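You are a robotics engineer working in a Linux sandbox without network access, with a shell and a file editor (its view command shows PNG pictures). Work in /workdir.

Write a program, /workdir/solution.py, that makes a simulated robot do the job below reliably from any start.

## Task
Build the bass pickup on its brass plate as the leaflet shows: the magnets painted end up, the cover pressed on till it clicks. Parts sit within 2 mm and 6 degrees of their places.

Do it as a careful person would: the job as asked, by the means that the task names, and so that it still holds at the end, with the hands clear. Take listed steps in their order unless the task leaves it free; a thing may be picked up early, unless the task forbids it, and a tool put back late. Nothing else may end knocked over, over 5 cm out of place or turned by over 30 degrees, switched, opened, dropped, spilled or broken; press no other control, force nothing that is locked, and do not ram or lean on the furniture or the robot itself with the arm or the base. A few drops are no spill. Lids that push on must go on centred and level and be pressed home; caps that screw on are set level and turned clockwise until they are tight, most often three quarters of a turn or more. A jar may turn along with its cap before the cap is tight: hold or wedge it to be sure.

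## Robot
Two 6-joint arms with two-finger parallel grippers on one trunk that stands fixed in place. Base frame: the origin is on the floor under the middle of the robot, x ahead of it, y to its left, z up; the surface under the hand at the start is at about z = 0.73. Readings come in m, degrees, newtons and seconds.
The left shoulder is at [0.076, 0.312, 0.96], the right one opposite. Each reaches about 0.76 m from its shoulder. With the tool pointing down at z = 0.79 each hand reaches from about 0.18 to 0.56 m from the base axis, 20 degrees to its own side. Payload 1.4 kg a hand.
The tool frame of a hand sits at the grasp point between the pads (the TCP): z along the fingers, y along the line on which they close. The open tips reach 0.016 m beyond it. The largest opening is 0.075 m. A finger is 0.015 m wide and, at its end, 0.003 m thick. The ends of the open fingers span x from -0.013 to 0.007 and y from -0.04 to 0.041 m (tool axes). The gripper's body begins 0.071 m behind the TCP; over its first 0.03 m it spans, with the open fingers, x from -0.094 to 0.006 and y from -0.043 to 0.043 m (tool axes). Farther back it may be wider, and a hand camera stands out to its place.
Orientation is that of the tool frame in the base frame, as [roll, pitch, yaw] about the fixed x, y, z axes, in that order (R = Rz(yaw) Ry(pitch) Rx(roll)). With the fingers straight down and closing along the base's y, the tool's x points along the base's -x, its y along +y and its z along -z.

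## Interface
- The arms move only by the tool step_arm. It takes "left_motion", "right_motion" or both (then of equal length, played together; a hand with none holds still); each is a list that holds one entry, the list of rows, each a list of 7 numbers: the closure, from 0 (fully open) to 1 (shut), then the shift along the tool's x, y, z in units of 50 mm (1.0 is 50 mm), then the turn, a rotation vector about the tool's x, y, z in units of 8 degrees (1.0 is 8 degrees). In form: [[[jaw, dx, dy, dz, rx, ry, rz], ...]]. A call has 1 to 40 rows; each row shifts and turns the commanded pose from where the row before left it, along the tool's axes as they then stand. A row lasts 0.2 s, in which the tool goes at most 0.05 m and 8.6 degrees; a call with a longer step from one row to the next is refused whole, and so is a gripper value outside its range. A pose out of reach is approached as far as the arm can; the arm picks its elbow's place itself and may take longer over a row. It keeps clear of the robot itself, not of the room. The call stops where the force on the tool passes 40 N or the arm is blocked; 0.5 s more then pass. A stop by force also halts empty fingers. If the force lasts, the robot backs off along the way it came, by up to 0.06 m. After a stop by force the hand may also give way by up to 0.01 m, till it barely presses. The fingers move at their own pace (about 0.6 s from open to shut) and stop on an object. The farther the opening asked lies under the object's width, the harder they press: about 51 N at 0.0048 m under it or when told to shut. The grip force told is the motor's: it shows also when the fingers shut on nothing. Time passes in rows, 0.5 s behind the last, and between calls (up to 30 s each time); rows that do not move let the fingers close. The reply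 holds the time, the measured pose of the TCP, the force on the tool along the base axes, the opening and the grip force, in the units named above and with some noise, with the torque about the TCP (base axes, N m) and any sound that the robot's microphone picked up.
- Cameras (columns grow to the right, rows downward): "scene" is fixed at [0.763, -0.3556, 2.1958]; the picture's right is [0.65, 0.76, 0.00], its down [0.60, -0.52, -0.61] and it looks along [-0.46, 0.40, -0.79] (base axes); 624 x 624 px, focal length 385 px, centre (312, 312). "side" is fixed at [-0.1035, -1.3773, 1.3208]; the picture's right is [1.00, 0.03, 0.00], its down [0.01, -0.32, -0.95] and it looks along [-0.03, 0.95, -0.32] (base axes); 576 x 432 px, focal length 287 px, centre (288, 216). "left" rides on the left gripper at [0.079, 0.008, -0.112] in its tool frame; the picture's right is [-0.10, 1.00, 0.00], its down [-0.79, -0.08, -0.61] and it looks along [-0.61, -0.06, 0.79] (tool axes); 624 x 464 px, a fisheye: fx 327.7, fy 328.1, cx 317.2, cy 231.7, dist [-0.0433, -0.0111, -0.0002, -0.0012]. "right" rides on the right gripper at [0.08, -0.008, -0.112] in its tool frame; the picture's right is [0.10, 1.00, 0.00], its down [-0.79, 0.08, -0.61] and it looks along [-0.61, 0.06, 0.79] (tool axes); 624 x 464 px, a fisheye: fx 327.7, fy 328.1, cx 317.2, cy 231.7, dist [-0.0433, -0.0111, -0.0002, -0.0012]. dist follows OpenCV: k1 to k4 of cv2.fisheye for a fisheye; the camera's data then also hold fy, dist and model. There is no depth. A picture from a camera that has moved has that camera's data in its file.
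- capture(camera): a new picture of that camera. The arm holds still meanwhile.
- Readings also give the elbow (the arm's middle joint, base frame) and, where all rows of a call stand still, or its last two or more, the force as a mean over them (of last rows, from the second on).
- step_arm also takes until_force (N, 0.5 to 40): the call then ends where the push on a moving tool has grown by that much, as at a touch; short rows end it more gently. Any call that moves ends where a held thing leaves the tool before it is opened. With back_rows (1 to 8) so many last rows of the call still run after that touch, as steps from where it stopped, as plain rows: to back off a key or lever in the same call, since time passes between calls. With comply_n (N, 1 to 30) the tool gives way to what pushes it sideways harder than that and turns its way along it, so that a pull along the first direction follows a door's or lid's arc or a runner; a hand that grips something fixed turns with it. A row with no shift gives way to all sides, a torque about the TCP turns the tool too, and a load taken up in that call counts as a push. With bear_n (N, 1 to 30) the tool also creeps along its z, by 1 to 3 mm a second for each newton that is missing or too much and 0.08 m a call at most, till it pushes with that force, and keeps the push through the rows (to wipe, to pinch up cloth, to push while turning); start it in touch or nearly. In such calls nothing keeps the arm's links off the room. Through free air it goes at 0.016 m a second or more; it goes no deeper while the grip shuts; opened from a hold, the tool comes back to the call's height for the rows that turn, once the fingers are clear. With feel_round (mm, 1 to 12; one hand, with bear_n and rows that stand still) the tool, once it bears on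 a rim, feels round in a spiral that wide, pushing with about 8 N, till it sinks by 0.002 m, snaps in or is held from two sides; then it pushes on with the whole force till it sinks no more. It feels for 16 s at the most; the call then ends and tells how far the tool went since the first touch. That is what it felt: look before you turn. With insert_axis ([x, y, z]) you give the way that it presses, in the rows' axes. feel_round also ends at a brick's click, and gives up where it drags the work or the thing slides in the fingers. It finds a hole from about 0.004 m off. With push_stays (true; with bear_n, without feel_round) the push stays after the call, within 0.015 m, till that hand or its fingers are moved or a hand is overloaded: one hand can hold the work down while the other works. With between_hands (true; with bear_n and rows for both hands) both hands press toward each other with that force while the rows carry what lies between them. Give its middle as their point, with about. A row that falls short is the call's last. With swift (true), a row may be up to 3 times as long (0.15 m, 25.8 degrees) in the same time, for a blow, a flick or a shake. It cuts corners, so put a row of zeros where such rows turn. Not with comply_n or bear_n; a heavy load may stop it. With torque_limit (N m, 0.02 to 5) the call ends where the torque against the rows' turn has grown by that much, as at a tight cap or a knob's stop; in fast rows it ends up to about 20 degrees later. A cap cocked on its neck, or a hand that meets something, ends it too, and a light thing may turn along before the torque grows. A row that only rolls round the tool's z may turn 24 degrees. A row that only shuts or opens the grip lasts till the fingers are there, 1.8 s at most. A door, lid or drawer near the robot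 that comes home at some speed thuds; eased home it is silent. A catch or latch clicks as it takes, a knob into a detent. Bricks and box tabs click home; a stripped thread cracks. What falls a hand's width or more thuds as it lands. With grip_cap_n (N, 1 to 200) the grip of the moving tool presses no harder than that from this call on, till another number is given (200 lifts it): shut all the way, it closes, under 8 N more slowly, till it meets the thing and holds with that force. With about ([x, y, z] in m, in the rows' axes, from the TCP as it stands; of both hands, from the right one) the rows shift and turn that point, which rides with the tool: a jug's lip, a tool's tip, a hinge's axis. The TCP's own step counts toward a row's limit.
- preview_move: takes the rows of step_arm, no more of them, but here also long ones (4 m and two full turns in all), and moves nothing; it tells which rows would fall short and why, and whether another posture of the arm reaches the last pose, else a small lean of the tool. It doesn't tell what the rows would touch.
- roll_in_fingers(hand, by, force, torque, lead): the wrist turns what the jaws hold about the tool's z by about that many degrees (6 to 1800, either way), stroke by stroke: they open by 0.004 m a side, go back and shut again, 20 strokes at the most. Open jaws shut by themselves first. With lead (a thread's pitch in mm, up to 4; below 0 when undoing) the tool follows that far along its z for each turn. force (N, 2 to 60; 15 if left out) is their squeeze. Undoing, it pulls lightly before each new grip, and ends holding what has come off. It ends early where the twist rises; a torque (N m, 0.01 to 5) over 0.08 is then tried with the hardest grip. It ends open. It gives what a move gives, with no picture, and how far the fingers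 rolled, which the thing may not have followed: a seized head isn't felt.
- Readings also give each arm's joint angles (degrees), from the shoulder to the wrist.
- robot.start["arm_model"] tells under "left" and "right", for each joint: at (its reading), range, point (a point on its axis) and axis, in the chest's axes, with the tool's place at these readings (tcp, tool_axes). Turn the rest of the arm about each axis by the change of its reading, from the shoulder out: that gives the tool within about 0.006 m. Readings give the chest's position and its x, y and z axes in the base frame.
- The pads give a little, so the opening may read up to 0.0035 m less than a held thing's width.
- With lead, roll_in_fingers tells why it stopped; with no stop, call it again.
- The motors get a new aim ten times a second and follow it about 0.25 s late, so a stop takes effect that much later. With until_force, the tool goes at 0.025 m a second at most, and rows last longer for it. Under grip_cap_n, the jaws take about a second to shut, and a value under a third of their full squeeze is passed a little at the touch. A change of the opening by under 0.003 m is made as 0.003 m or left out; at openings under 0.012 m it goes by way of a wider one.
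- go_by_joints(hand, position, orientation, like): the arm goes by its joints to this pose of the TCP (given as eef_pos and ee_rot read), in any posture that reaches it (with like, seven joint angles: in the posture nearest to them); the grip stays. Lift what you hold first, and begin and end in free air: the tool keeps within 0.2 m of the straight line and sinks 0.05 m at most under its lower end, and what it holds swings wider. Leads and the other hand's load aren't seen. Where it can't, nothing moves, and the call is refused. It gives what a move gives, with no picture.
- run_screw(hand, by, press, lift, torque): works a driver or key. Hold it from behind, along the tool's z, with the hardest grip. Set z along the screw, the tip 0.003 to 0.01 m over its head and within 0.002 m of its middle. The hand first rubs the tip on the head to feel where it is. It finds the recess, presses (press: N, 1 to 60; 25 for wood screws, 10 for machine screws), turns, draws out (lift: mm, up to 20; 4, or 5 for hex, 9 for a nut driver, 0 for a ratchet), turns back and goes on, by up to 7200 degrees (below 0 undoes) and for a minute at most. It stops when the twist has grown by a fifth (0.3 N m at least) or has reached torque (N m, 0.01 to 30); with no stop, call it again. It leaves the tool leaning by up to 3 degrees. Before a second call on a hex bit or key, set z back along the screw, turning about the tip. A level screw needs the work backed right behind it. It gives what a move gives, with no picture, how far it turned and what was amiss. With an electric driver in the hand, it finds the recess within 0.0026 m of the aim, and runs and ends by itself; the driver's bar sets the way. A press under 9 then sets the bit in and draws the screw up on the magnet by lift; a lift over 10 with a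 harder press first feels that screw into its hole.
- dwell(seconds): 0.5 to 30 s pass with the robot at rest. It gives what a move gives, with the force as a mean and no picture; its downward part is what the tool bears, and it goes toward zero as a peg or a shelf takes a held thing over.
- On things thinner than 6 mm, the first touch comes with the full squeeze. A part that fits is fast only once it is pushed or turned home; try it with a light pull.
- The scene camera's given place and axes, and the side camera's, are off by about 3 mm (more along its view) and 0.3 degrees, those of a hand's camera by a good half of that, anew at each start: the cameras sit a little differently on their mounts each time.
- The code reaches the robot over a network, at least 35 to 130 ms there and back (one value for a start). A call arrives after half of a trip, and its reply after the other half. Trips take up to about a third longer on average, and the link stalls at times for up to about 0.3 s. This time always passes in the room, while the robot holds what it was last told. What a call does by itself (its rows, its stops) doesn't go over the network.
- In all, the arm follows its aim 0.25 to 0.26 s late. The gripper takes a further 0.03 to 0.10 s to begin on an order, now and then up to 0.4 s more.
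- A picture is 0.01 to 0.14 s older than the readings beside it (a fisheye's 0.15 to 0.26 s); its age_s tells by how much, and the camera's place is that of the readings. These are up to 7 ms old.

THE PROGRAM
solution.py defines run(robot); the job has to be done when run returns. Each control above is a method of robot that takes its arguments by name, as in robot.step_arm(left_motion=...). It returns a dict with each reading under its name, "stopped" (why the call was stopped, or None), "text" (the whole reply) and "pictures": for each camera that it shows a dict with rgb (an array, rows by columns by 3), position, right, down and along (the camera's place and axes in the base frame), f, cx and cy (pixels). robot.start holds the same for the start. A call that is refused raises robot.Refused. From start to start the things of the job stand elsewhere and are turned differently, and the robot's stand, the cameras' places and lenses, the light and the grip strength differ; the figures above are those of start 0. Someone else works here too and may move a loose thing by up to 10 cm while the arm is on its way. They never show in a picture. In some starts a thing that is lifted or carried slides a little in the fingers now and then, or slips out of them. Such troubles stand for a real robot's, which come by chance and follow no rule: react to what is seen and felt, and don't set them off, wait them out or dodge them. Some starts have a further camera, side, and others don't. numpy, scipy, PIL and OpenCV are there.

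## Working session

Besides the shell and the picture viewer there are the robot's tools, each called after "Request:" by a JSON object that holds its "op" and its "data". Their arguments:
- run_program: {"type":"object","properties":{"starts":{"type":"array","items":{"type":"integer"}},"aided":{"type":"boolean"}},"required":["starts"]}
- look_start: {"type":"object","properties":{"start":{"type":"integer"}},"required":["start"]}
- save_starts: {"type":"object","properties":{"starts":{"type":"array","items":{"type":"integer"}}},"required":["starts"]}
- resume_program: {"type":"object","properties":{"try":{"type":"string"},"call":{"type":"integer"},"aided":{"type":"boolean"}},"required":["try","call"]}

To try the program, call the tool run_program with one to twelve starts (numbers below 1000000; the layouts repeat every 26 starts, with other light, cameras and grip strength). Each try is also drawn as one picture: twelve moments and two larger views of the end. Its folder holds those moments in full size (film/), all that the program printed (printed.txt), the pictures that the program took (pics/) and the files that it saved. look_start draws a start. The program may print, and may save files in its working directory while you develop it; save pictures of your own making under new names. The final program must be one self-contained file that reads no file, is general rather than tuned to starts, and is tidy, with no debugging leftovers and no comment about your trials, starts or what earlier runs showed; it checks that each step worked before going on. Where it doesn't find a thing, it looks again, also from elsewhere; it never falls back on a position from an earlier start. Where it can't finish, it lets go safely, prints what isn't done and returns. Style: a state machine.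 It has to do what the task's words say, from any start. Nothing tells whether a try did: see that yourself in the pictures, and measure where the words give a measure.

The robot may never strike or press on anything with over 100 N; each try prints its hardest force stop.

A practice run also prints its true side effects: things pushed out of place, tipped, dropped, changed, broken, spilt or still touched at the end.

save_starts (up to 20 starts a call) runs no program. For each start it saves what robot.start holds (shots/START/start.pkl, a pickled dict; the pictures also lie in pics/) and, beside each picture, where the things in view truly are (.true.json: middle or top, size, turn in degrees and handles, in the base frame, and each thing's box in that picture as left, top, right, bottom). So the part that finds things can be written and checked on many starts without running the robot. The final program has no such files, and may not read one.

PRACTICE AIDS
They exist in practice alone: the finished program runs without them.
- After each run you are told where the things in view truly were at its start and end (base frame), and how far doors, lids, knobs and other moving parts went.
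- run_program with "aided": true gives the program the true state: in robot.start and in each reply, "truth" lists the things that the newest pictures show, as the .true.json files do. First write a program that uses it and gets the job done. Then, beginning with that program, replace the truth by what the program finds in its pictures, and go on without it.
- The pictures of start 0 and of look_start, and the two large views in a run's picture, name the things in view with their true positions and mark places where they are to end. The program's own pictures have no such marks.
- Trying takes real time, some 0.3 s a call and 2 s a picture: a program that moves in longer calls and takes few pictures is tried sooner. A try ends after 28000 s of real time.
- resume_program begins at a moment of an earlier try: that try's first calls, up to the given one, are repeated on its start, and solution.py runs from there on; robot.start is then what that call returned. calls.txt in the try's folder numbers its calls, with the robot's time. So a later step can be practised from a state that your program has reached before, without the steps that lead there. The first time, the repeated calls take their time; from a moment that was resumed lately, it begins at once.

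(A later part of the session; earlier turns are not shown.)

```bash
cd /workdir && cat src/g_job.py dev/hooks.py
```

```text
CARRY_HEIGHT = 32.0
SQUEEZES = {"coil": 30, "cover": 22, "red": 40, "blue": 40}
PRESS_FORCES = {"coil": (7,), "cover": (12, 20, 27, 34), "red": (3,), "blue": (3,)}
OVERVIEWS = [(430, 110, 940, 15), (400, 40, 960, 25), (440, 200, 950, 10), (380, 150, 980, 30)]
SEARCH_POINTS = [(0, -190), (90, -170), (-90, -170), (90, 0), (90, 150), (-90, 150), (-90, 0), (0, 130), (0, 0),
                 (0, -290), (0, 270), (-170, -200), (-170, 0), (-170, 200), (130, -280), (130, 260)]
PATIENCE = 8


def between_pads(in_hand, hold):
    """The nearest pose of a part in the hand that the flat pads allow."""
    across = in_hand[:3, :3] @ hold[:3, 1]
    squared = displaced(in_hand, np.r_[0, 0, 0, np.degrees(np.cross(across, Y))])
    squared[1, 3] = 0
    return squared


class Job:
    """The state machine. Each state is a method that returns the next state; a Setback leads to recover."""

    def __init__(self, robot):
        self.robot = robot
        self.arms = [Arm(robot, side) for side in ("right", "left")]
        self.bench = Bench()
        self.planner = Planner(self.arms, self.bench)
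        self.working = self.move = self.proud = self.trouble = None
        self.board_known = self.inspected = self.clicked = False
        self.setbacks = self.most_seated = 0

    def run(self):
        state = self.get_ready
        while state:
            state = self.step(state)

    def step(self, state):
        try:
            return state()
        except (Setback, self.robot.Refused, np.linalg.LinAlgError) as trouble:
            self.trouble = trouble
            self.setbacks += 1
            if state == self.finish:
                return self.report
            return self.recover if self.setbacks <= PATIENCE else self.finish

    # Moves that several states share.

    def use(self, arm):
        if self.working not in (None, arm):
            self.park(self.working)
        self.working = arm

    def rise(self, arm, height=CARRY_HEIGHT):
        """Lifts the hand and its load to this height, drawing in where straight up is out of reach."""
        points = hand_points(arm.pose, arm.opening)
        if arm.load:
            points = np.vstack([points, place(arm.pose @ arm.load_in_hand, arm.load.outline)])
        lift = height - points[:, 2].min()
        if lift > 3:
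            outward = place(inv(arm.world), arm.kinematics.points[0]) - arm.pose[:3, 3]
            outward = outward * (-1, -1, 0) / norm(outward[:2])
            poses = [frame(lift * (Z + slant * outward)) @ arm.pose for slant in (0, -0.4, 0.4, -1)]
            arm.go(next((pose for pose in poses if arm.slack(pose) > 1), poses[0]), pace=10)

    def park(self, arm):
        self.rise(arm, 40)
        arm.swing_to(frame((280, arm.outward * 340, 890), hand_axes(0, -10)), self.bench.leaflet)
        self.working = None

    def travel(self, arm, pose):
        self.use(arm)
        self.rise(arm)
        arm.swing_to(arm.reading_for(pose), self.bench.leaflet)

    def look_from(self, arm, pose):
        self.travel(arm, pose)
        arm.set_opening(FULL_OPENING)
        return self.bench.look(arm)

    def look_at_pickup(self, arm):
        """A look that has to show where the hand is."""
        if not (self.bench.look(arm).located or self.bench.look(arm).located):
            self.board_known = False
            raise Setback("the board isn't where it was")
        if arm.load and not arm.grips(arm.load):
            raise Setback(f"the {arm.load.kind} part slipped out")

    def held_at(self, height, lean=0.0, ahead=0.0, aside=(0, 0)):
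        """The tool's pose with the load this high above its goal, tipped about its foot and shifted the way it leans."""
        move = self.move
        goal = frame((*aside, height)) @ self.bench.pose_of(move.goal) @ flat(0, 0, 0, move.spin)
        tool = goal @ inv(move.arm.load_in_hand)
        forward = np.sign(move.lean) * np.cross(tool[:3, 1], Z)
        return frame(ahead * forward) @ turned_about(tool, goal[:3, 3] - move.part.size[2] * Z, turn(tool[:3, 1], lean))

    def line_up(self, height, within, **stance):
        """Brings the load's foot to hang a little above this height, judged by the camera."""
        arm = self.move.arm
        arm.come_down_to(self.held_at(height + 4, **stance))
        for gap in (3, 2.5, 2):
            self.look_at_pickup(arm)
            pivot = frame(place(arm.load_in_hand, (0, 0, -arm.load.size[2])))
            miss = difference(self.held_at(height + gap, **stance) @ pivot, arm.pose @ pivot)
            if norm(miss[:2]) < within and abs(miss[2]) < 1.8 and norm(miss[3:]) < 1.2 * within:
                return
            arm.settle(self.held_at(height + gap, **stance), 0.7 * within, 1.2, 0.8 * within, pivot[:3, 3])

    # The states.

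    def get_ready(self):
        for arm in self.arms:
            arm.swing_to(frame((280, arm.outward * 340, 890), hand_axes(0, -10)))
        for arm in self.arms:
            if not arm.calibrate_camera():
                arm.swing_to(frame((380, arm.outward * 240, 900), hand_axes(0, 0)))
                arm.calibrate_camera()
        return self.find_kit

    def find_kit(self):
        """Finds the board with each hand's camera, and whatever else shows from there."""
        world = None
        for arm in self.arms:
            self.use(arm)
            for x, y, z, pitch in OVERVIEWS:
                arm.swing_to(frame((x, arm.outward * y, z), hand_axes(0, pitch)), self.bench.leaflet)
                view = View(arm.picture(), arm.reading @ arm.mount)
                view.hide_gripper(arm.reading, arm.opening)
                fit = find_board(view)
                if fit:
                    break
            else:
                raise Setback("the kit's board doesn't show")
            world = flat(*fit.pose[:2, 3], BOARD_TOP_IN_BASE, yaw_of(fit.pose)) if world is None else world
            view.pose = inv(fit.pose) @ view.pose
            arm.start_afresh(world)
            arm.saw_itself_at(view.pose @ inv(arm.mount), 1.0)
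            self.bench.search(view)
            self.bench.leaflet = min(self.bench.leaflet, leaflet_foot(view, self.bench.mask(view)) or np.inf)
        self.board_known = True
        return self.choose

    def survey(self):
        """Looks for missing parts, first where one was last seen."""
        last = self.bench.last_loss
        points = SEARCH_POINTS if last is None else [last] + sorted(SEARCH_POINTS, key=lambda p: norm(p - last))
        for x, y in points:
            arm, pose = self.planner.viewpoint(np.array([x, y, 10.0]))
            if arm:
                view = self.look_from(arm, pose)
                if view.located:
                    self.bench.search(view)
            if not self.bench.missing():
                return self.choose
        self.setbacks += 2
        raise Setback("not found: " + ", ".join(self.bench.missing()))

    def choose(self):
        """Picks the next step of the leaflet."""
        if not self.board_known:
            return self.find_kit
        if self.bench.missing():
            return self.survey
        if self.proud:
            return self.press
        free = [seat for seat in SEATS if not self.bench.taker_of(seat)]
        if len(SEATS) - len(free) > self.most_seated:
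            self.most_seated, self.setbacks, self.planner.failures = len(SEATS) - len(free), 0, []
        if not free:
            return self.finish
        if free[0].kind == "cover" and not self.inspected:
            return self.inspect
        self.move = self.planner.plan_for(free[0])
        if not self.move:
            for part in [part for part in self.bench.parts if part.kind == free[0].kind and not part.seat]:
                self.bench.forget(part)
            raise Setback(f"no way to take the {free[0].kind} part")
        return self.approach

    def approach(self):
        """Comes down over the part, and plans anew if it doesn't lie as expected."""
        move = self.move
        arm, part, planned = move.arm, move.part, move.part.pose
        self.travel(arm, raised(part.pose @ move.pick, HOVER))
        arm.set_opening(move.opening)
        for last in (False, True):
            view = self.bench.look(arm)
            if part.kind in MAGNETS and view.located:
                self.bench.confirm_magnet(view, part, (1.5, 1.5, 0.01))
            change = difference(part.pose, planned)
            if part not in self.bench.parts or norm(change[:3]) > 6 or norm(change[3:]) > 6:
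                self.setbacks += 0.5
                self.bench.search(view)
                return self.choose if self.setbacks <= PATIENCE else self.finish
            if not last:
                arm.come_down_to(raised(part.pose @ move.pick, depth_of(move.hold) + 8), pace=8)
        return self.grasp

    def grasp(self):
        move = self.move
        arm, part, depth = move.arm, move.part, depth_of(move.hold)
        leeway = min(0.3 * depth, 1.8)
        arm.settle(raised(part.pose @ move.pick, depth + 3), 1.2, 2.5, 1.0, tries=3)
        arm.go(part.pose @ move.pick, pace=4)
        for _ in range(4):
            arm.settle(part.pose @ move.pick, 0.8, 0.5 * leeway, 0.8)
            self.bench.look(arm)
            miss = difference(arm.pose @ frame(GRIP_POINT), part.pose @ move.pick @ frame(GRIP_POINT))
            if part not in self.bench.parts or norm(miss[:3]) > 7:
                raise Setback(f"the {part.kind} part isn't between the fingers")
            if norm(miss[:2]) < 1.6 and abs(miss[2]) < 0.7 * leeway:
                break
        arm.set_opening(0, grip_cap_n=SQUEEZES[part.kind])
        view = self.bench.look(arm)
        in_hand = between_pads(inv(arm.pose) @ part.pose, move.hold)
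        if part not in self.bench.parts or not arm.grips(part) or abs(depth_of(inv(in_hand)) - depth) > 1.2 * leeway:
            arm.set_opening(move.opening)
            raise Setback(f"the grip on the {part.kind} part is amiss")
        arm.load, arm.load_in_hand = part, in_hand
        self.bench.follow_load(arm, view)
        arm.go(raised(arm.pose, 12), pace=3)
        return self.carry

    def carry(self):
        move = self.move
        self.rise(move.arm)
        self.bench.look(move.arm)
        if not move.arm.grips(move.part):
            raise Setback(f"the {move.part.kind} part slipped out")
        self.travel(move.arm, self.held_at(CARRY_HEIGHT))
        self.look_at_pickup(move.arm)
        if not isinstance(move.goal, Seat):
            return self.set_down
        return self.insert_magnet if move.part.kind in MAGNETS else self.lower_into_place

    def set_down(self):
        self.line_up(2, 1.5)
        self.move.arm.go(self.held_at(-2.5), pace=2)
        return self.release

    def lower_into_place(self):
        """Lowers a coil onto its pins or the cover over the coils. Where it catches, it is drawn toward its place."""
        move = self.move
        arm, part = move.arm, move.part
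        entry = PIN_TOP - PLATE_TOP if part.kind == "coil" else SIZES["coil"][2]
        if self.planner.beside_a_coil(part, move.goal):
            self.line_up(SIZES["coil"][2], 0.7, aside=(0.08 * move.goal.on_plate[0, 3], 0))
        for _ in range(4):
            self.line_up(entry, 0.55)
            clear, end = arm.aim, self.planner.drop(move, inv(arm.load_in_hand))
            arm.go(self.held_at(end - 2.5), pace=2)
            for drag in (4, 8, 0):
                self.look_at_pickup(arm)
                beside, above = self.bench.offset(part, move.goal)
                if beside < 1.3 and above < 4.6:
                    return self.release
                if beside > 3.5 or not drag:
                    break
                miss = difference(self.held_at(above), arm.pose)[:2]
                pull = frame((*(miss + drag * miss / norm(miss)), -1))
                arm.go(pull @ arm.pose, raised(self.held_at(above), -3), pace=1.5)
            arm.aim_at(raised(clear, 2))
        raise Setback(f"the {part.kind} doesn't go into place")

    def insert_magnet(self):
        """Dips the tipped magnet's edge into the hole, draws it to the hole's far side, rights it and lowers it."""
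        move = self.move
        arm, part, entry, lean = move.arm, move.part, SIZES["coil"][2], move.lean
        for start in (-2.5, -4.0, -1.0, -2.5):
            self.line_up(entry + 1, 1.0, lean=lean, ahead=start)
            clear, end = arm.aim, self.planner.drop(move, inv(arm.load_in_hand))
            arm.go(self.held_at(entry - 4, lean, start), self.held_at(entry - 4, lean, 9), self.held_at(entry - 4.5, 0, 7),
                   self.held_at(end - 1), pace=2.5)
            self.look_at_pickup(arm)
            beside, above = self.bench.offset(part, move.goal)
            if beside < 2.5 and entry - 3.5 < above < entry - 0.5:
                arm.go(self.held_at(end - 2), pace=2)
                self.look_at_pickup(arm)
                beside, above = self.bench.offset(part, move.goal)
            if beside < 2.5 and above < entry - 3.5:
                return self.release
            arm.go(raised(arm.pose, 16), pace=4)
            arm.aim_at(raised(clear, 3))
        raise Setback(f"a {part.kind} magnet doesn't go into its hole")

    def release(self):
        move = self.move
        arm, part = move.arm, move.part
        arm.set_opening(move.release)
        arm.load = None
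        part.pose, part.seen_from = self.bench.pose_of(move.goal).copy(), np.inf
        arm.go(raised(arm.pose, 22), pace=5)
        view = self.bench.look(arm)
        if part.kind in MAGNETS:
            self.bench.confirm_magnet(view, part, (1, 1, 0.01))
        if isinstance(move.goal, Seat):
            self.judge(part, move.goal)
        return self.choose

    def judge(self, part, seat):
        """Takes a part as seated, or as needing a press, if it was seen to be at its seat."""
        if part not in self.bench.parts:
            raise Setback(f"the {part.kind} part doesn't show at its place")
        beside, above = self.bench.offset(part, seat)
        if beside > 2.0 or above > 7.0:
            raise Setback(f"the {part.kind} part is off its place")
        if above > 1.4 or part.kind == "cover" and not self.clicked:
            self.proud = (part, seat)
        else:
            part.seat = seat
            part.level(self.bench.pose_of(seat)[2, 3])

    def inspect(self):
        """Checks from the side that every magnet is down in its hole, before the cover hides them."""
        arm, pose = self.planner.viewpoint(np.array([0, 0, 18.0]), 60, (20, 10, 30, 0))
        if arm:
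            view = self.look_from(arm, pose)
            for magnet in [part for part in self.bench.parts if part.kind in MAGNETS and view.located]:
                seat, magnet.seat = magnet.seat, None
                self.bench.confirm_magnet(view, magnet, (0.3, 0.3, 2))
                self.judge(magnet, seat)
                if self.proud:
                    return self.choose
        self.inspected = True
        return self.choose

    def press(self):
        """Presses a part home with the shut fingertips, and the cover till it clicks."""
        (part, seat), self.proud = self.proud, None
        arm, grip = self.planner.press(part)
        if not arm:
            raise Setback(f"no way to press the {part.kind} part")
        self.travel(arm, raised(part.pose @ grip, 30))
        arm.set_opening(0, grip_cap_n=10)
        self.look_at_pickup(arm)
        arm.come_down_to(raised(part.pose @ grip, 8))
        self.look_at_pickup(arm)
        arm.settle(raised(part.pose @ grip, 5), 0.8, 1.5, 1)
        clear, arm.heard_click = arm.aim, False
        arm.go(raised(part.pose @ grip, -1), pace=2)
        touch = arm.aim
        for force in PRESS_FORCES[part.kind]:
            arm.bear_down(touch, force)
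            self.bench.look(arm)
            if arm.heard_click:
                self.clicked = part.kind == "cover"
                break
        arm.aim_at(touch, pace=8)
        arm.aim_at(raised(clear, 25))
        arm.set_opening(60)
        view = self.bench.look(arm)
        if part.kind in MAGNETS:
            part.level(self.bench.pose_of(seat)[2, 3])
            self.bench.confirm_magnet(view, part, (1, 1, 0.01))
        self.judge(part, seat)
        if self.proud:
            raise Setback(f"the {part.kind} part isn't home")
        return self.choose

    def recover(self):
        """Gets clear after a setback. A part that is still in the hand goes on to its goal or to a free spot."""
        arm, move = self.working, self.move
        if move and move not in self.planner.failures:
            self.planner.failures.append(move)
        if not (arm and self.board_known):
            return self.choose
        if arm.load and not arm.grips(arm.load):
            self.bench.forget(arm.load)
            self.bench.last_loss, arm.load = arm.pose[:2, 3], None
        self.rise(arm)
        if not arm.load:
            return self.choose
        self.bench.look(arm)
        move.hold = inv(arm.load_in_hand)
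        goals = [*self.planner.free_spots(move.part), move.goal]
        for move.goal in goals[::-1] if self.setbacks < 2 else goals:
            if self.planner.plan_placing(move) < np.inf:
                return self.carry
        return self.finish

    def finish(self):
        """Puts down what is still held, and takes the hands away."""
        arm = self.working
        if arm and arm.load:
            outline = place(arm.pose @ arm.load_in_hand, arm.load.outline)
            arm.go(raised(arm.pose, -self.bench.gap_to(outline, but=arm.load)), pace=3)
            arm.set_opening(arm.load.size[0] + 8)
            arm.load = None
        if arm:
            self.park(arm)
        return self.report

    def report(self):
        undone = [seat.kind for seat in SEATS if not self.bench.taker_of(seat)]
        print(f"Not in place: {', '.join(undone)} ({self.trouble})." if undone else "The pickup is built.")


def run(robot):
    Job(robot).run()


# ---- dev hooks
import pickle as _pk, time as _time, os as _os, traceback as _tb
np.set_printoptions(precision=2, suppress=True, linewidth=200)
LOG = []; _F = open('log.txt', 'w'); _os.makedirs('ov', exist_ok=True); _os.makedirs('ck', exist_ok=True)
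def say(*a): print(*a, file=_F, flush=True)
class Counted:
    def __init__(s, r): s.r = r; s.n = 0; s.start = r.start; s.Refused = r.Refused; s.truth = r.start.get('truth'); s.t = 0
    def __getattr__(s, k):
        if k.startswith('__'): raise AttributeError(k)
        def f(**kw):
            s.n += 1; r = getattr(s.r, k)(**kw); s.truth = r.get('truth', s.truth); s.t = r.get('time', s.t)
            odd = [l for l in r['text'].split('\n') if l and not l.startswith(('time', 'left_', 'right_', 'chest', 'truth', 'left joints', 'right joints', 'stops so far')) and 'allow a turn' not in l and k != 'capture']
            if odd or r.get('stopped'): say('   TEXT', s.n, r.get('stopped'), odd)
            return r
        return f
def nm(p): return p.kind + '(%.1f %.1f %.1f y%.1f t%.1f)' % (*p.pose[:3, 3], yaw_of(p.pose), tilt_of(p.pose))
_fit = View.fit
def _fit2(self, pose, edges, *a, **k):
    f = _fit(self, pose, edges, *a, **k)
    self.__dict__.setdefault('fits', []).append((next((n for n, e in PART_EDGES.items() if e is edges), 'board' if edges is BOARD_EDGES else 'held' if len(edges) < 20 else '?'), f))
    return f
View.fit = _fit2
_picture = Arm.picture
def _pic(self):
    self.last_picture = _picture(self); return self.last_picture
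Arm.picture = _pic
def overlay(bench, view, rgb, name):
    im = cv2.resize(rgb[..., ::-1], None, fx=2, fy=2, interpolation=cv2.INTER_CUBIC)
    for pose, e, c in [(np.eye(4), BOARD_EDGES, (255, 255, 0))] + [(p.pose, PART_EDGES[p.kind], (0, 255, 0)) for p in [bench.plate] + bench.parts]:
        px = view.pixels(place(pose, e[:, :3]))
        for q in px[view.is_clear(view.blind, px)]: cv2.circle(im, tuple(int(v) for v in np.round((q * 2 + .5) * 4)), 3, c, -1, cv2.LINE_AA, 2)
    cv2.imwrite(name, im[::-1, ::-1], [1, 88])
_look = Bench.look
def _look2(self, arm):
    before = arm.pose; n0 = list(self.parts)
    pre = _pk.dumps((self, {k: v for k, v in arm.__dict__.items() if k not in ('robot', 'last_picture')}))
    v = _look(self, arm); n = arm.robot.n
    _pk.dump((pre, arm.last_picture, arm.reading, arm.joints, arm.opening), open('ck/look%04d.pkl' % n, 'wb'))
    last = {}
    for k, f in v.fits: last.setdefault(k, []).append('%d/%d' % (f.met, f.shown))
    say(' look', n, arm.side[0], 'ok' if v.located else 'LOST', 'corr', difference(arm.pose, before), 'op %.1f' % arm.opening, ' '.join(k + ':' + ','.join(x if len(x) < 4 else x[:1] + ['..%d..' % len(x)] + x[-1:]) for k, x in last.items() if k != '?'),
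        ('load ' + nm(arm.load) + ' ' + str(arm.load_in_hand[:3, 3]) + ('' if v.shows_load else ' UNSEEN')) if arm.load else '', ['GONE ' + nm(p) for p in n0 if p not in self.parts] or '')
    overlay(self, v, arm.last_picture['rgb'], 'ov/%04d.jpg' % n)
    return v
Bench.look = _look2
_settle = Arm.settle
def _settle2(self, pose, *a, **k):
    n = self.robot.n; _settle(self, pose, *a, **k)
    say('  settle', self.robot.n - n, difference(pose, self.pose), 'aim-read', (self.aim - self.reading)[:3, 3].round(1), 'F', self.force)
Arm.settle = _settle2
_take = Arm.take_readings
_M = open('moves.pkl', 'wb')
def _take2(self, reply):
    _take(self, reply)
    if hasattr(self, 'aim'): _pk.dump(('move', self.side, self.robot.n, reply['time'], self.aim, self.reading, self.joints, self.force, self.opening, None), _M); _M.flush()
Arm.take_readings = _take2
_saw = Arm.saw_itself_at
def _saw2(self, pose, doubt):
    _pk.dump(('saw', self.side, self.robot.n, self.robot.t, pose, self.reading, self.joints, self.world, doubt, self.load and self.load.kind), _M); _saw(self, pose, doubt)
Arm.saw_itself_at = _saw2
_offset = Bench.offset
def _offset2(self, part, goal):
    r = _offset(self, part, goal); say('  OFF', part.kind, np.array(r), (part.pose - self.pose_of(goal))[:3, 3], 't%.1f' % tilt_of(part.pose)); return r
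Bench.offset = _offset2
_bear = Arm.bear_down
def _bear2(self, touch, force):
    _bear(self, touch, force); say('  BEAR', force, 'F', self.force, 'moved', difference(self.reading, touch), 'click', self.heard_click)
Arm.bear_down = _bear2
def describe(m):
    return '%s %s pitch %.0f open %.0f spin %.0f lean %.0f %s' % (m.arm.side, nm(m.part), m.pitch, m.opening, m.spin, m.lean, '' if isinstance(m.goal, Seat) else 'STAGE')
def drive(robot, stop=lambda job, state: False, resume=None):
    robot = Counted(robot)
    if resume:
        job, name, robot.n, seats = _pk.load(open(resume, 'rb')); SEATS[:] = seats
        job.robot = robot
        for a in job.arms: a.robot = robot
        state = getattr(job, name)
    else:
        job = Job(robot); state = job.get_ready
    try:
        while state and not stop(job, state):
            job.robot = None; job.trouble = str(job.trouble)
            for a in job.arms: a.robot = None; a.last_picture = None
            _pk.dump((job, state.__name__, robot.n, SEATS), open('ck/%04d_%s.pkl' % (robot.n, state.__name__), 'wb'))
            job.robot = robot
            for a in job.arms: a.robot = robot
            say('STATE', robot.n, 't%.0f' % robot.t, state.__name__, describe(job.move) if state.__name__ == 'approach' else ('!! %s %s' % (job.setbacks, job.trouble)) if state.__name__ in ('recover', 'finish') else '')
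            if state.__name__ in ('choose', 'finish'): say('  parts', *[nm(p) + ('*' if p.seat else '') for p in [job.bench.plate] + job.bench.parts if p.kind not in MAGNETS], 'leaflet', job.bench.leaflet, 'magnets', sum(p.kind in MAGNETS for p in job.bench.parts))
            state = job.step(state)
    except Exception:
        say(_tb.format_exc()); print(_tb.format_exc()[-400:])
    return job
import sys as _sys, types as _ty
_m = _ty.ModuleType('lib'); _m.__dict__.update(globals()); _sys.modules['lib'] = _m
for _c in (Job, Arm, Bench, Part, Seat, Move, Planner, Kinematics, ReadingError): _c.__module__ = 'lib'
```

```bash
cd /workdir; cat dev/r6.py dev/r5.py dev/sim.py dev/rl.py dev/lg.sh; ls runs | tail -30
```

```text
def run(robot):
    arm = Arm(Counted(robot), 'right')
    key = int(round(abs(robot.start['left_eef_pos'][0]) * 1e4)) % 4
    arm.swing_to(frame((280, -340, 890), hand_axes(0, -10)))
    base = frame((480, -150, 850), hand_axes(0, 10)) if key % 2 else frame((500, -50, 840), hand_axes(20, 30))
    arm.swing_to(base); arm.set_opening(24)
    def rec(tag): say(tag, 't%.1f' % arm.robot.t, difference(arm.reading, arm.aim), arm.joints)
    def dwell(): arm.take_readings(arm.robot.dwell(seconds=0.5))
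    for trail in (0, 3):
        for i in range(6):
            arm.play([raised(base, 8), raised(base, 16), raised(base, 16)] + [raised(base, 12 - 4 * k) for k in range(4)] + [base] * trail); rec('move%d' % trail)
            dwell(); rec('  dwell')
            arm.play([arm.aim]); rec('  zero ')
            arm.play([arm.aim] * 3); rec('  zero3')
            if i % 2:
                arm.set_opening(12); rec('  close'); arm.set_opening(24); rec('  open ')
def run(robot):
    job = drive(robot, lambda job, state: state.__name__ == 'choose')
    rng = np.random.default_rng(1)
    key = int(round(abs(robot.start['left_eef_pos'][0]) * 1e4)) % 4
    opts = []
    for arm in job.arms:
        for pitch in ((-20, -16, -8), (36, 28, 42), (10, 20, 0), (28, 36, 20))[key]:
            for yaw in range(-90, 91, 30):
                pose = frame((0, 0, 45)) @ grip_at(yaw, pitch, 0)
                opts.append((min(arm.slack(pose, (0, 20)), 14) - 0.01 * len(opts), len(opts), arm, pose, yaw, pitch))
    _, _, arm, pose, yaw, pitch = max(opts)
    job.travel(arm, pose); arm.set_opening(20); job.bench.look(arm); arm.go(pose); job.bench.look(arm)
    say('POSTURE', arm.side, yaw, pitch, arm.joints)
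    base = arm.aim; K = arm.kinematics; out = []
    for name, h, m, n in (('A', 12, 1.0, 3), ('B', 12, 1.0, 8), ('C', 14, 2.0, 3), ('D', 12, 1.0, 1)):
        for i in range(7):
            aim = displaced(base, np.r_[rng.uniform(-2, 2, 3), rng.uniform(-.5, .5, 3)])
            q = K.solve(aim, arm.joints)[0]
            w = np.linalg.solve(K.forward(q)[1], np.r_[0, 0, h, 0, 0, 0])
            w = np.where(np.abs(w) > 0.4, np.sign(w), 1) * np.maximum(np.abs(w), m)
            wind = displaced(aim, K.forward(q)[1] @ w)
            ch = difference(aim, wind)
            arm.play(rows_between(arm.aim, wind, 12) + [wind] + [displaced(wind, ch * (k + 1) / n) for k in range(n)])
            rec = [name, arm.aim, arm.reading]
            job.bench.look(arm); rec += [arm.reading, arm.pose]
            arm.play([raised(arm.aim, -2 * k) for k in (1, 2, 3, 4)])
            job.bench.look(arm); rec += [arm.aim, arm.reading, arm.pose, arm.joints, w]
            out.append(rec); _pk.dump((out, arm.world), open('rep.pkl', 'wb'))
import sys,pickle,json,time; sys.path.insert(0,'/workdir/dev')
from lib import *
np.set_printoptions(precision=1,suppress=True,linewidth=200)
class R: pass
def setup(s):
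    r=R(); r.start=pickle.load(open(f'/workdir/shots/{s}/start.pkl','rb'))
    T={}
    import glob
    for f in glob.glob(f'/workdir/shots/{s}/pics/*.true.json'):
        for t in json.load(open(f))['things']: T[(t['name'],tuple(t['centre']))]=t
    T=list(T.values())
    C={(550,-50):(0,20),(500,0):(1,18,25),(500,-50):(2,8,19),(500,-100):(3,9,10,13,21),(500,50):(4,12,23,24),(500,100):(5,),(550,50):(6,14),(550,100):(7,),(550,0):(11,15,16,17,22)}
    c=[k for k,v in C.items() if s%26 in v][0]
    arms=[Arm(r,x) for x in ('right','left')]
    for a in arms: a.world=frame((*c,739))
    b=Bench(); b.leaflet=165
    for t in T:
        for kind in ('coil','cover'):
            if kind in t['name']:
                m=np.array(t['centre'])*1000-(*c,739); yaw=t['yaw']+90
                o=np.abs(m[:2])-BOARD_HALF; k=o.argmax(); n=np.zeros(3); n[k]=np.sign(m[k])
                Rm=turn(np.cross(Z,n),t['tilt'])@turn(Z,yaw)
                b.parts.append(Part(kind,frame(m,Rm)@frame((0,0,SIZES[kind][2]/2))))
    for (x,y),col in zip(RACK_SLOTS,'blue red red blue red blue blue red'.split()): b.parts.append(Part(col,frame((x,y,SIZES[col][2]))))
    return arms,b,c
def desc(m,b):
    if m is None: return 'NONE'
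    g=b.pose_of(m.goal)
    return ('' if isinstance(m.goal,Seat) else 'STAGE:')+f"{m.arm.side[0]}p{m.pitch:.0f}"+('' if not m.lean else '+' if m.lean<0 else '-')+(f"r{norm(difference(m.pick,m.hold)[3:]):.0f}" if norm(m.pick-m.hold)>1e-6 else '')+f"s{m.arm.slack(m.part.pose@m.pick):.0f}/{m.arm.slack(g@flat(0,0,0,m.spin)@m.hold):.0f}"
if __name__=='__main__':
  for s in map(int,sys.argv[1:]):
    arms,b,c=setup(s); P=Planner(arms,b); out=[]; t0=time.time()
    for seat in SEATS:
        ps=[p for p in b.parts if p.kind==seat.kind and not p.seat]
        if not ps: out.append('-'); b.parts.append(Part(seat.kind,b.pose_of(seat))); b.parts[-1].seat=seat; continue
        m=P.plan_for(seat); out.append(desc(m,b))
        if m and not isinstance(m.goal,Seat):
            m.part.pose=m.goal; m=P.plan_for(seat); out.append(desc(m,b))
        p=m.part if m else ps[0]
        p.pose=b.pose_of(seat); p.seat=seat
    a,g=P.press(b.parts[[p.kind for p in b.parts].index('cover')])
    out.append('press:%s p%.0f y%.0f'%(a.side[0],np.degrees(np.arcsin(-g[2,0])),yaw_of(g)) if a else 'NOPRESS')
    a,g=P.viewpoint(np.array([0,0,18.]),60,(20,10,30,0))
    out.append('insp:%s p%.0f y%.0f'%(a.side[0],np.degrees(np.arcsin(-g[2,0])),yaw_of(g)) if a else 'NOINSP')
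    print(s,c,*out,f'{time.time()-t0:.0f}s',flush=True)
"""replay looks offline"""
import sys,pickle,glob,time,os; sys.path.insert(0,'/workdir/dev')
import lib
from lib import *
np.set_printoptions(precision=2,suppress=True,linewidth=200)
_h=open('/workdir/dev/hooks.py').read()
exec(_h[_h.index('def nm('):_h.index('_picture = Arm')]); exec(_h[_h.index('def overlay'):_h.index('_look = Bench')])
def load(d,n):
    d=glob.glob(f'/workdir/runs/{d}*')[0]
    pre,pic,reading,joints,opening=pickle.load(open(f'{d}/ck/look{int(n):04d}.pkl','rb'))
    b,ad=pickle.loads(pre); a=Arm.__new__(Arm); a.__dict__.update(ad); a.reading,a.joints,a.opening=reading,joints,opening; a.picture=lambda:pic
    return b,a,pic,d
def looks(d): return [int(f[-8:-4]) for f in sorted(glob.glob(glob.glob(f'/workdir/runs/{d}*')[0]+'/ck/look*.pkl'))]
if __name__=='__main__':
    for n in sys.argv[2:] or looks(sys.argv[1]):
        b,a,pic,d=load(sys.argv[1],n); before=a.pose; n0=list(b.parts); t=time.time()
        v=b.look(a); last={}
        for k,f in v.fits: last.setdefault(k,[]).append('%d/%d'%(f.met,f.shown))
        print(n,a.side[0],v.located,difference(a.pose,before),' '.join(k+':'+','.join(x if len(x)<4 else x[:1]+['..%d..'%len(x)]+x[-1:]) for k,x in last.items() if k!='?'),['GONE '+nm(p) for p in n0 if p not in b.parts] or '',nm(a.load) if a.load else '','%.1fs'%(time.time()-t))
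        overlay(b,v,pic['rgb'],f'{d}/ov/{int(n):04d}.jpg')
#!/bin/bash
# compact log; optional call range
grep -v "None \['stops so far[^']*'\]$" /workdir/runs/$1*/log.txt | sed -E -e "s/'stops so far[^']*',? ?//" -e 's/ (board|cover|coil|plate|red|blue|held):([0-9/]+,(\.\.[0-9]+\.\.,)?)*([0-9/]+)/ \1:\4/g' -e 's/ +/ /g' -e 's/\[ /[/g' | awk -v a=${2:-0} -v b=${3:-99999} '{ if ($1=="STATE"||$1=="look"||$1=="TEXT") n=$2; if (n>=a && n<=b) print }'
007_start6
007_start7
007_start8
007_start9
008_start9
009_start9
010_start11
011_start1
011_start13
011_start6
012_start0
012_start1
012_start11
012_start4
012_start6
012_start9
013_start5
013_start6
013_start9
014_start7
015_start0
015_start11
015_start4
015_start9
016_start1
016_start11
016_start12
016_start9
017_start1
017_start9
```

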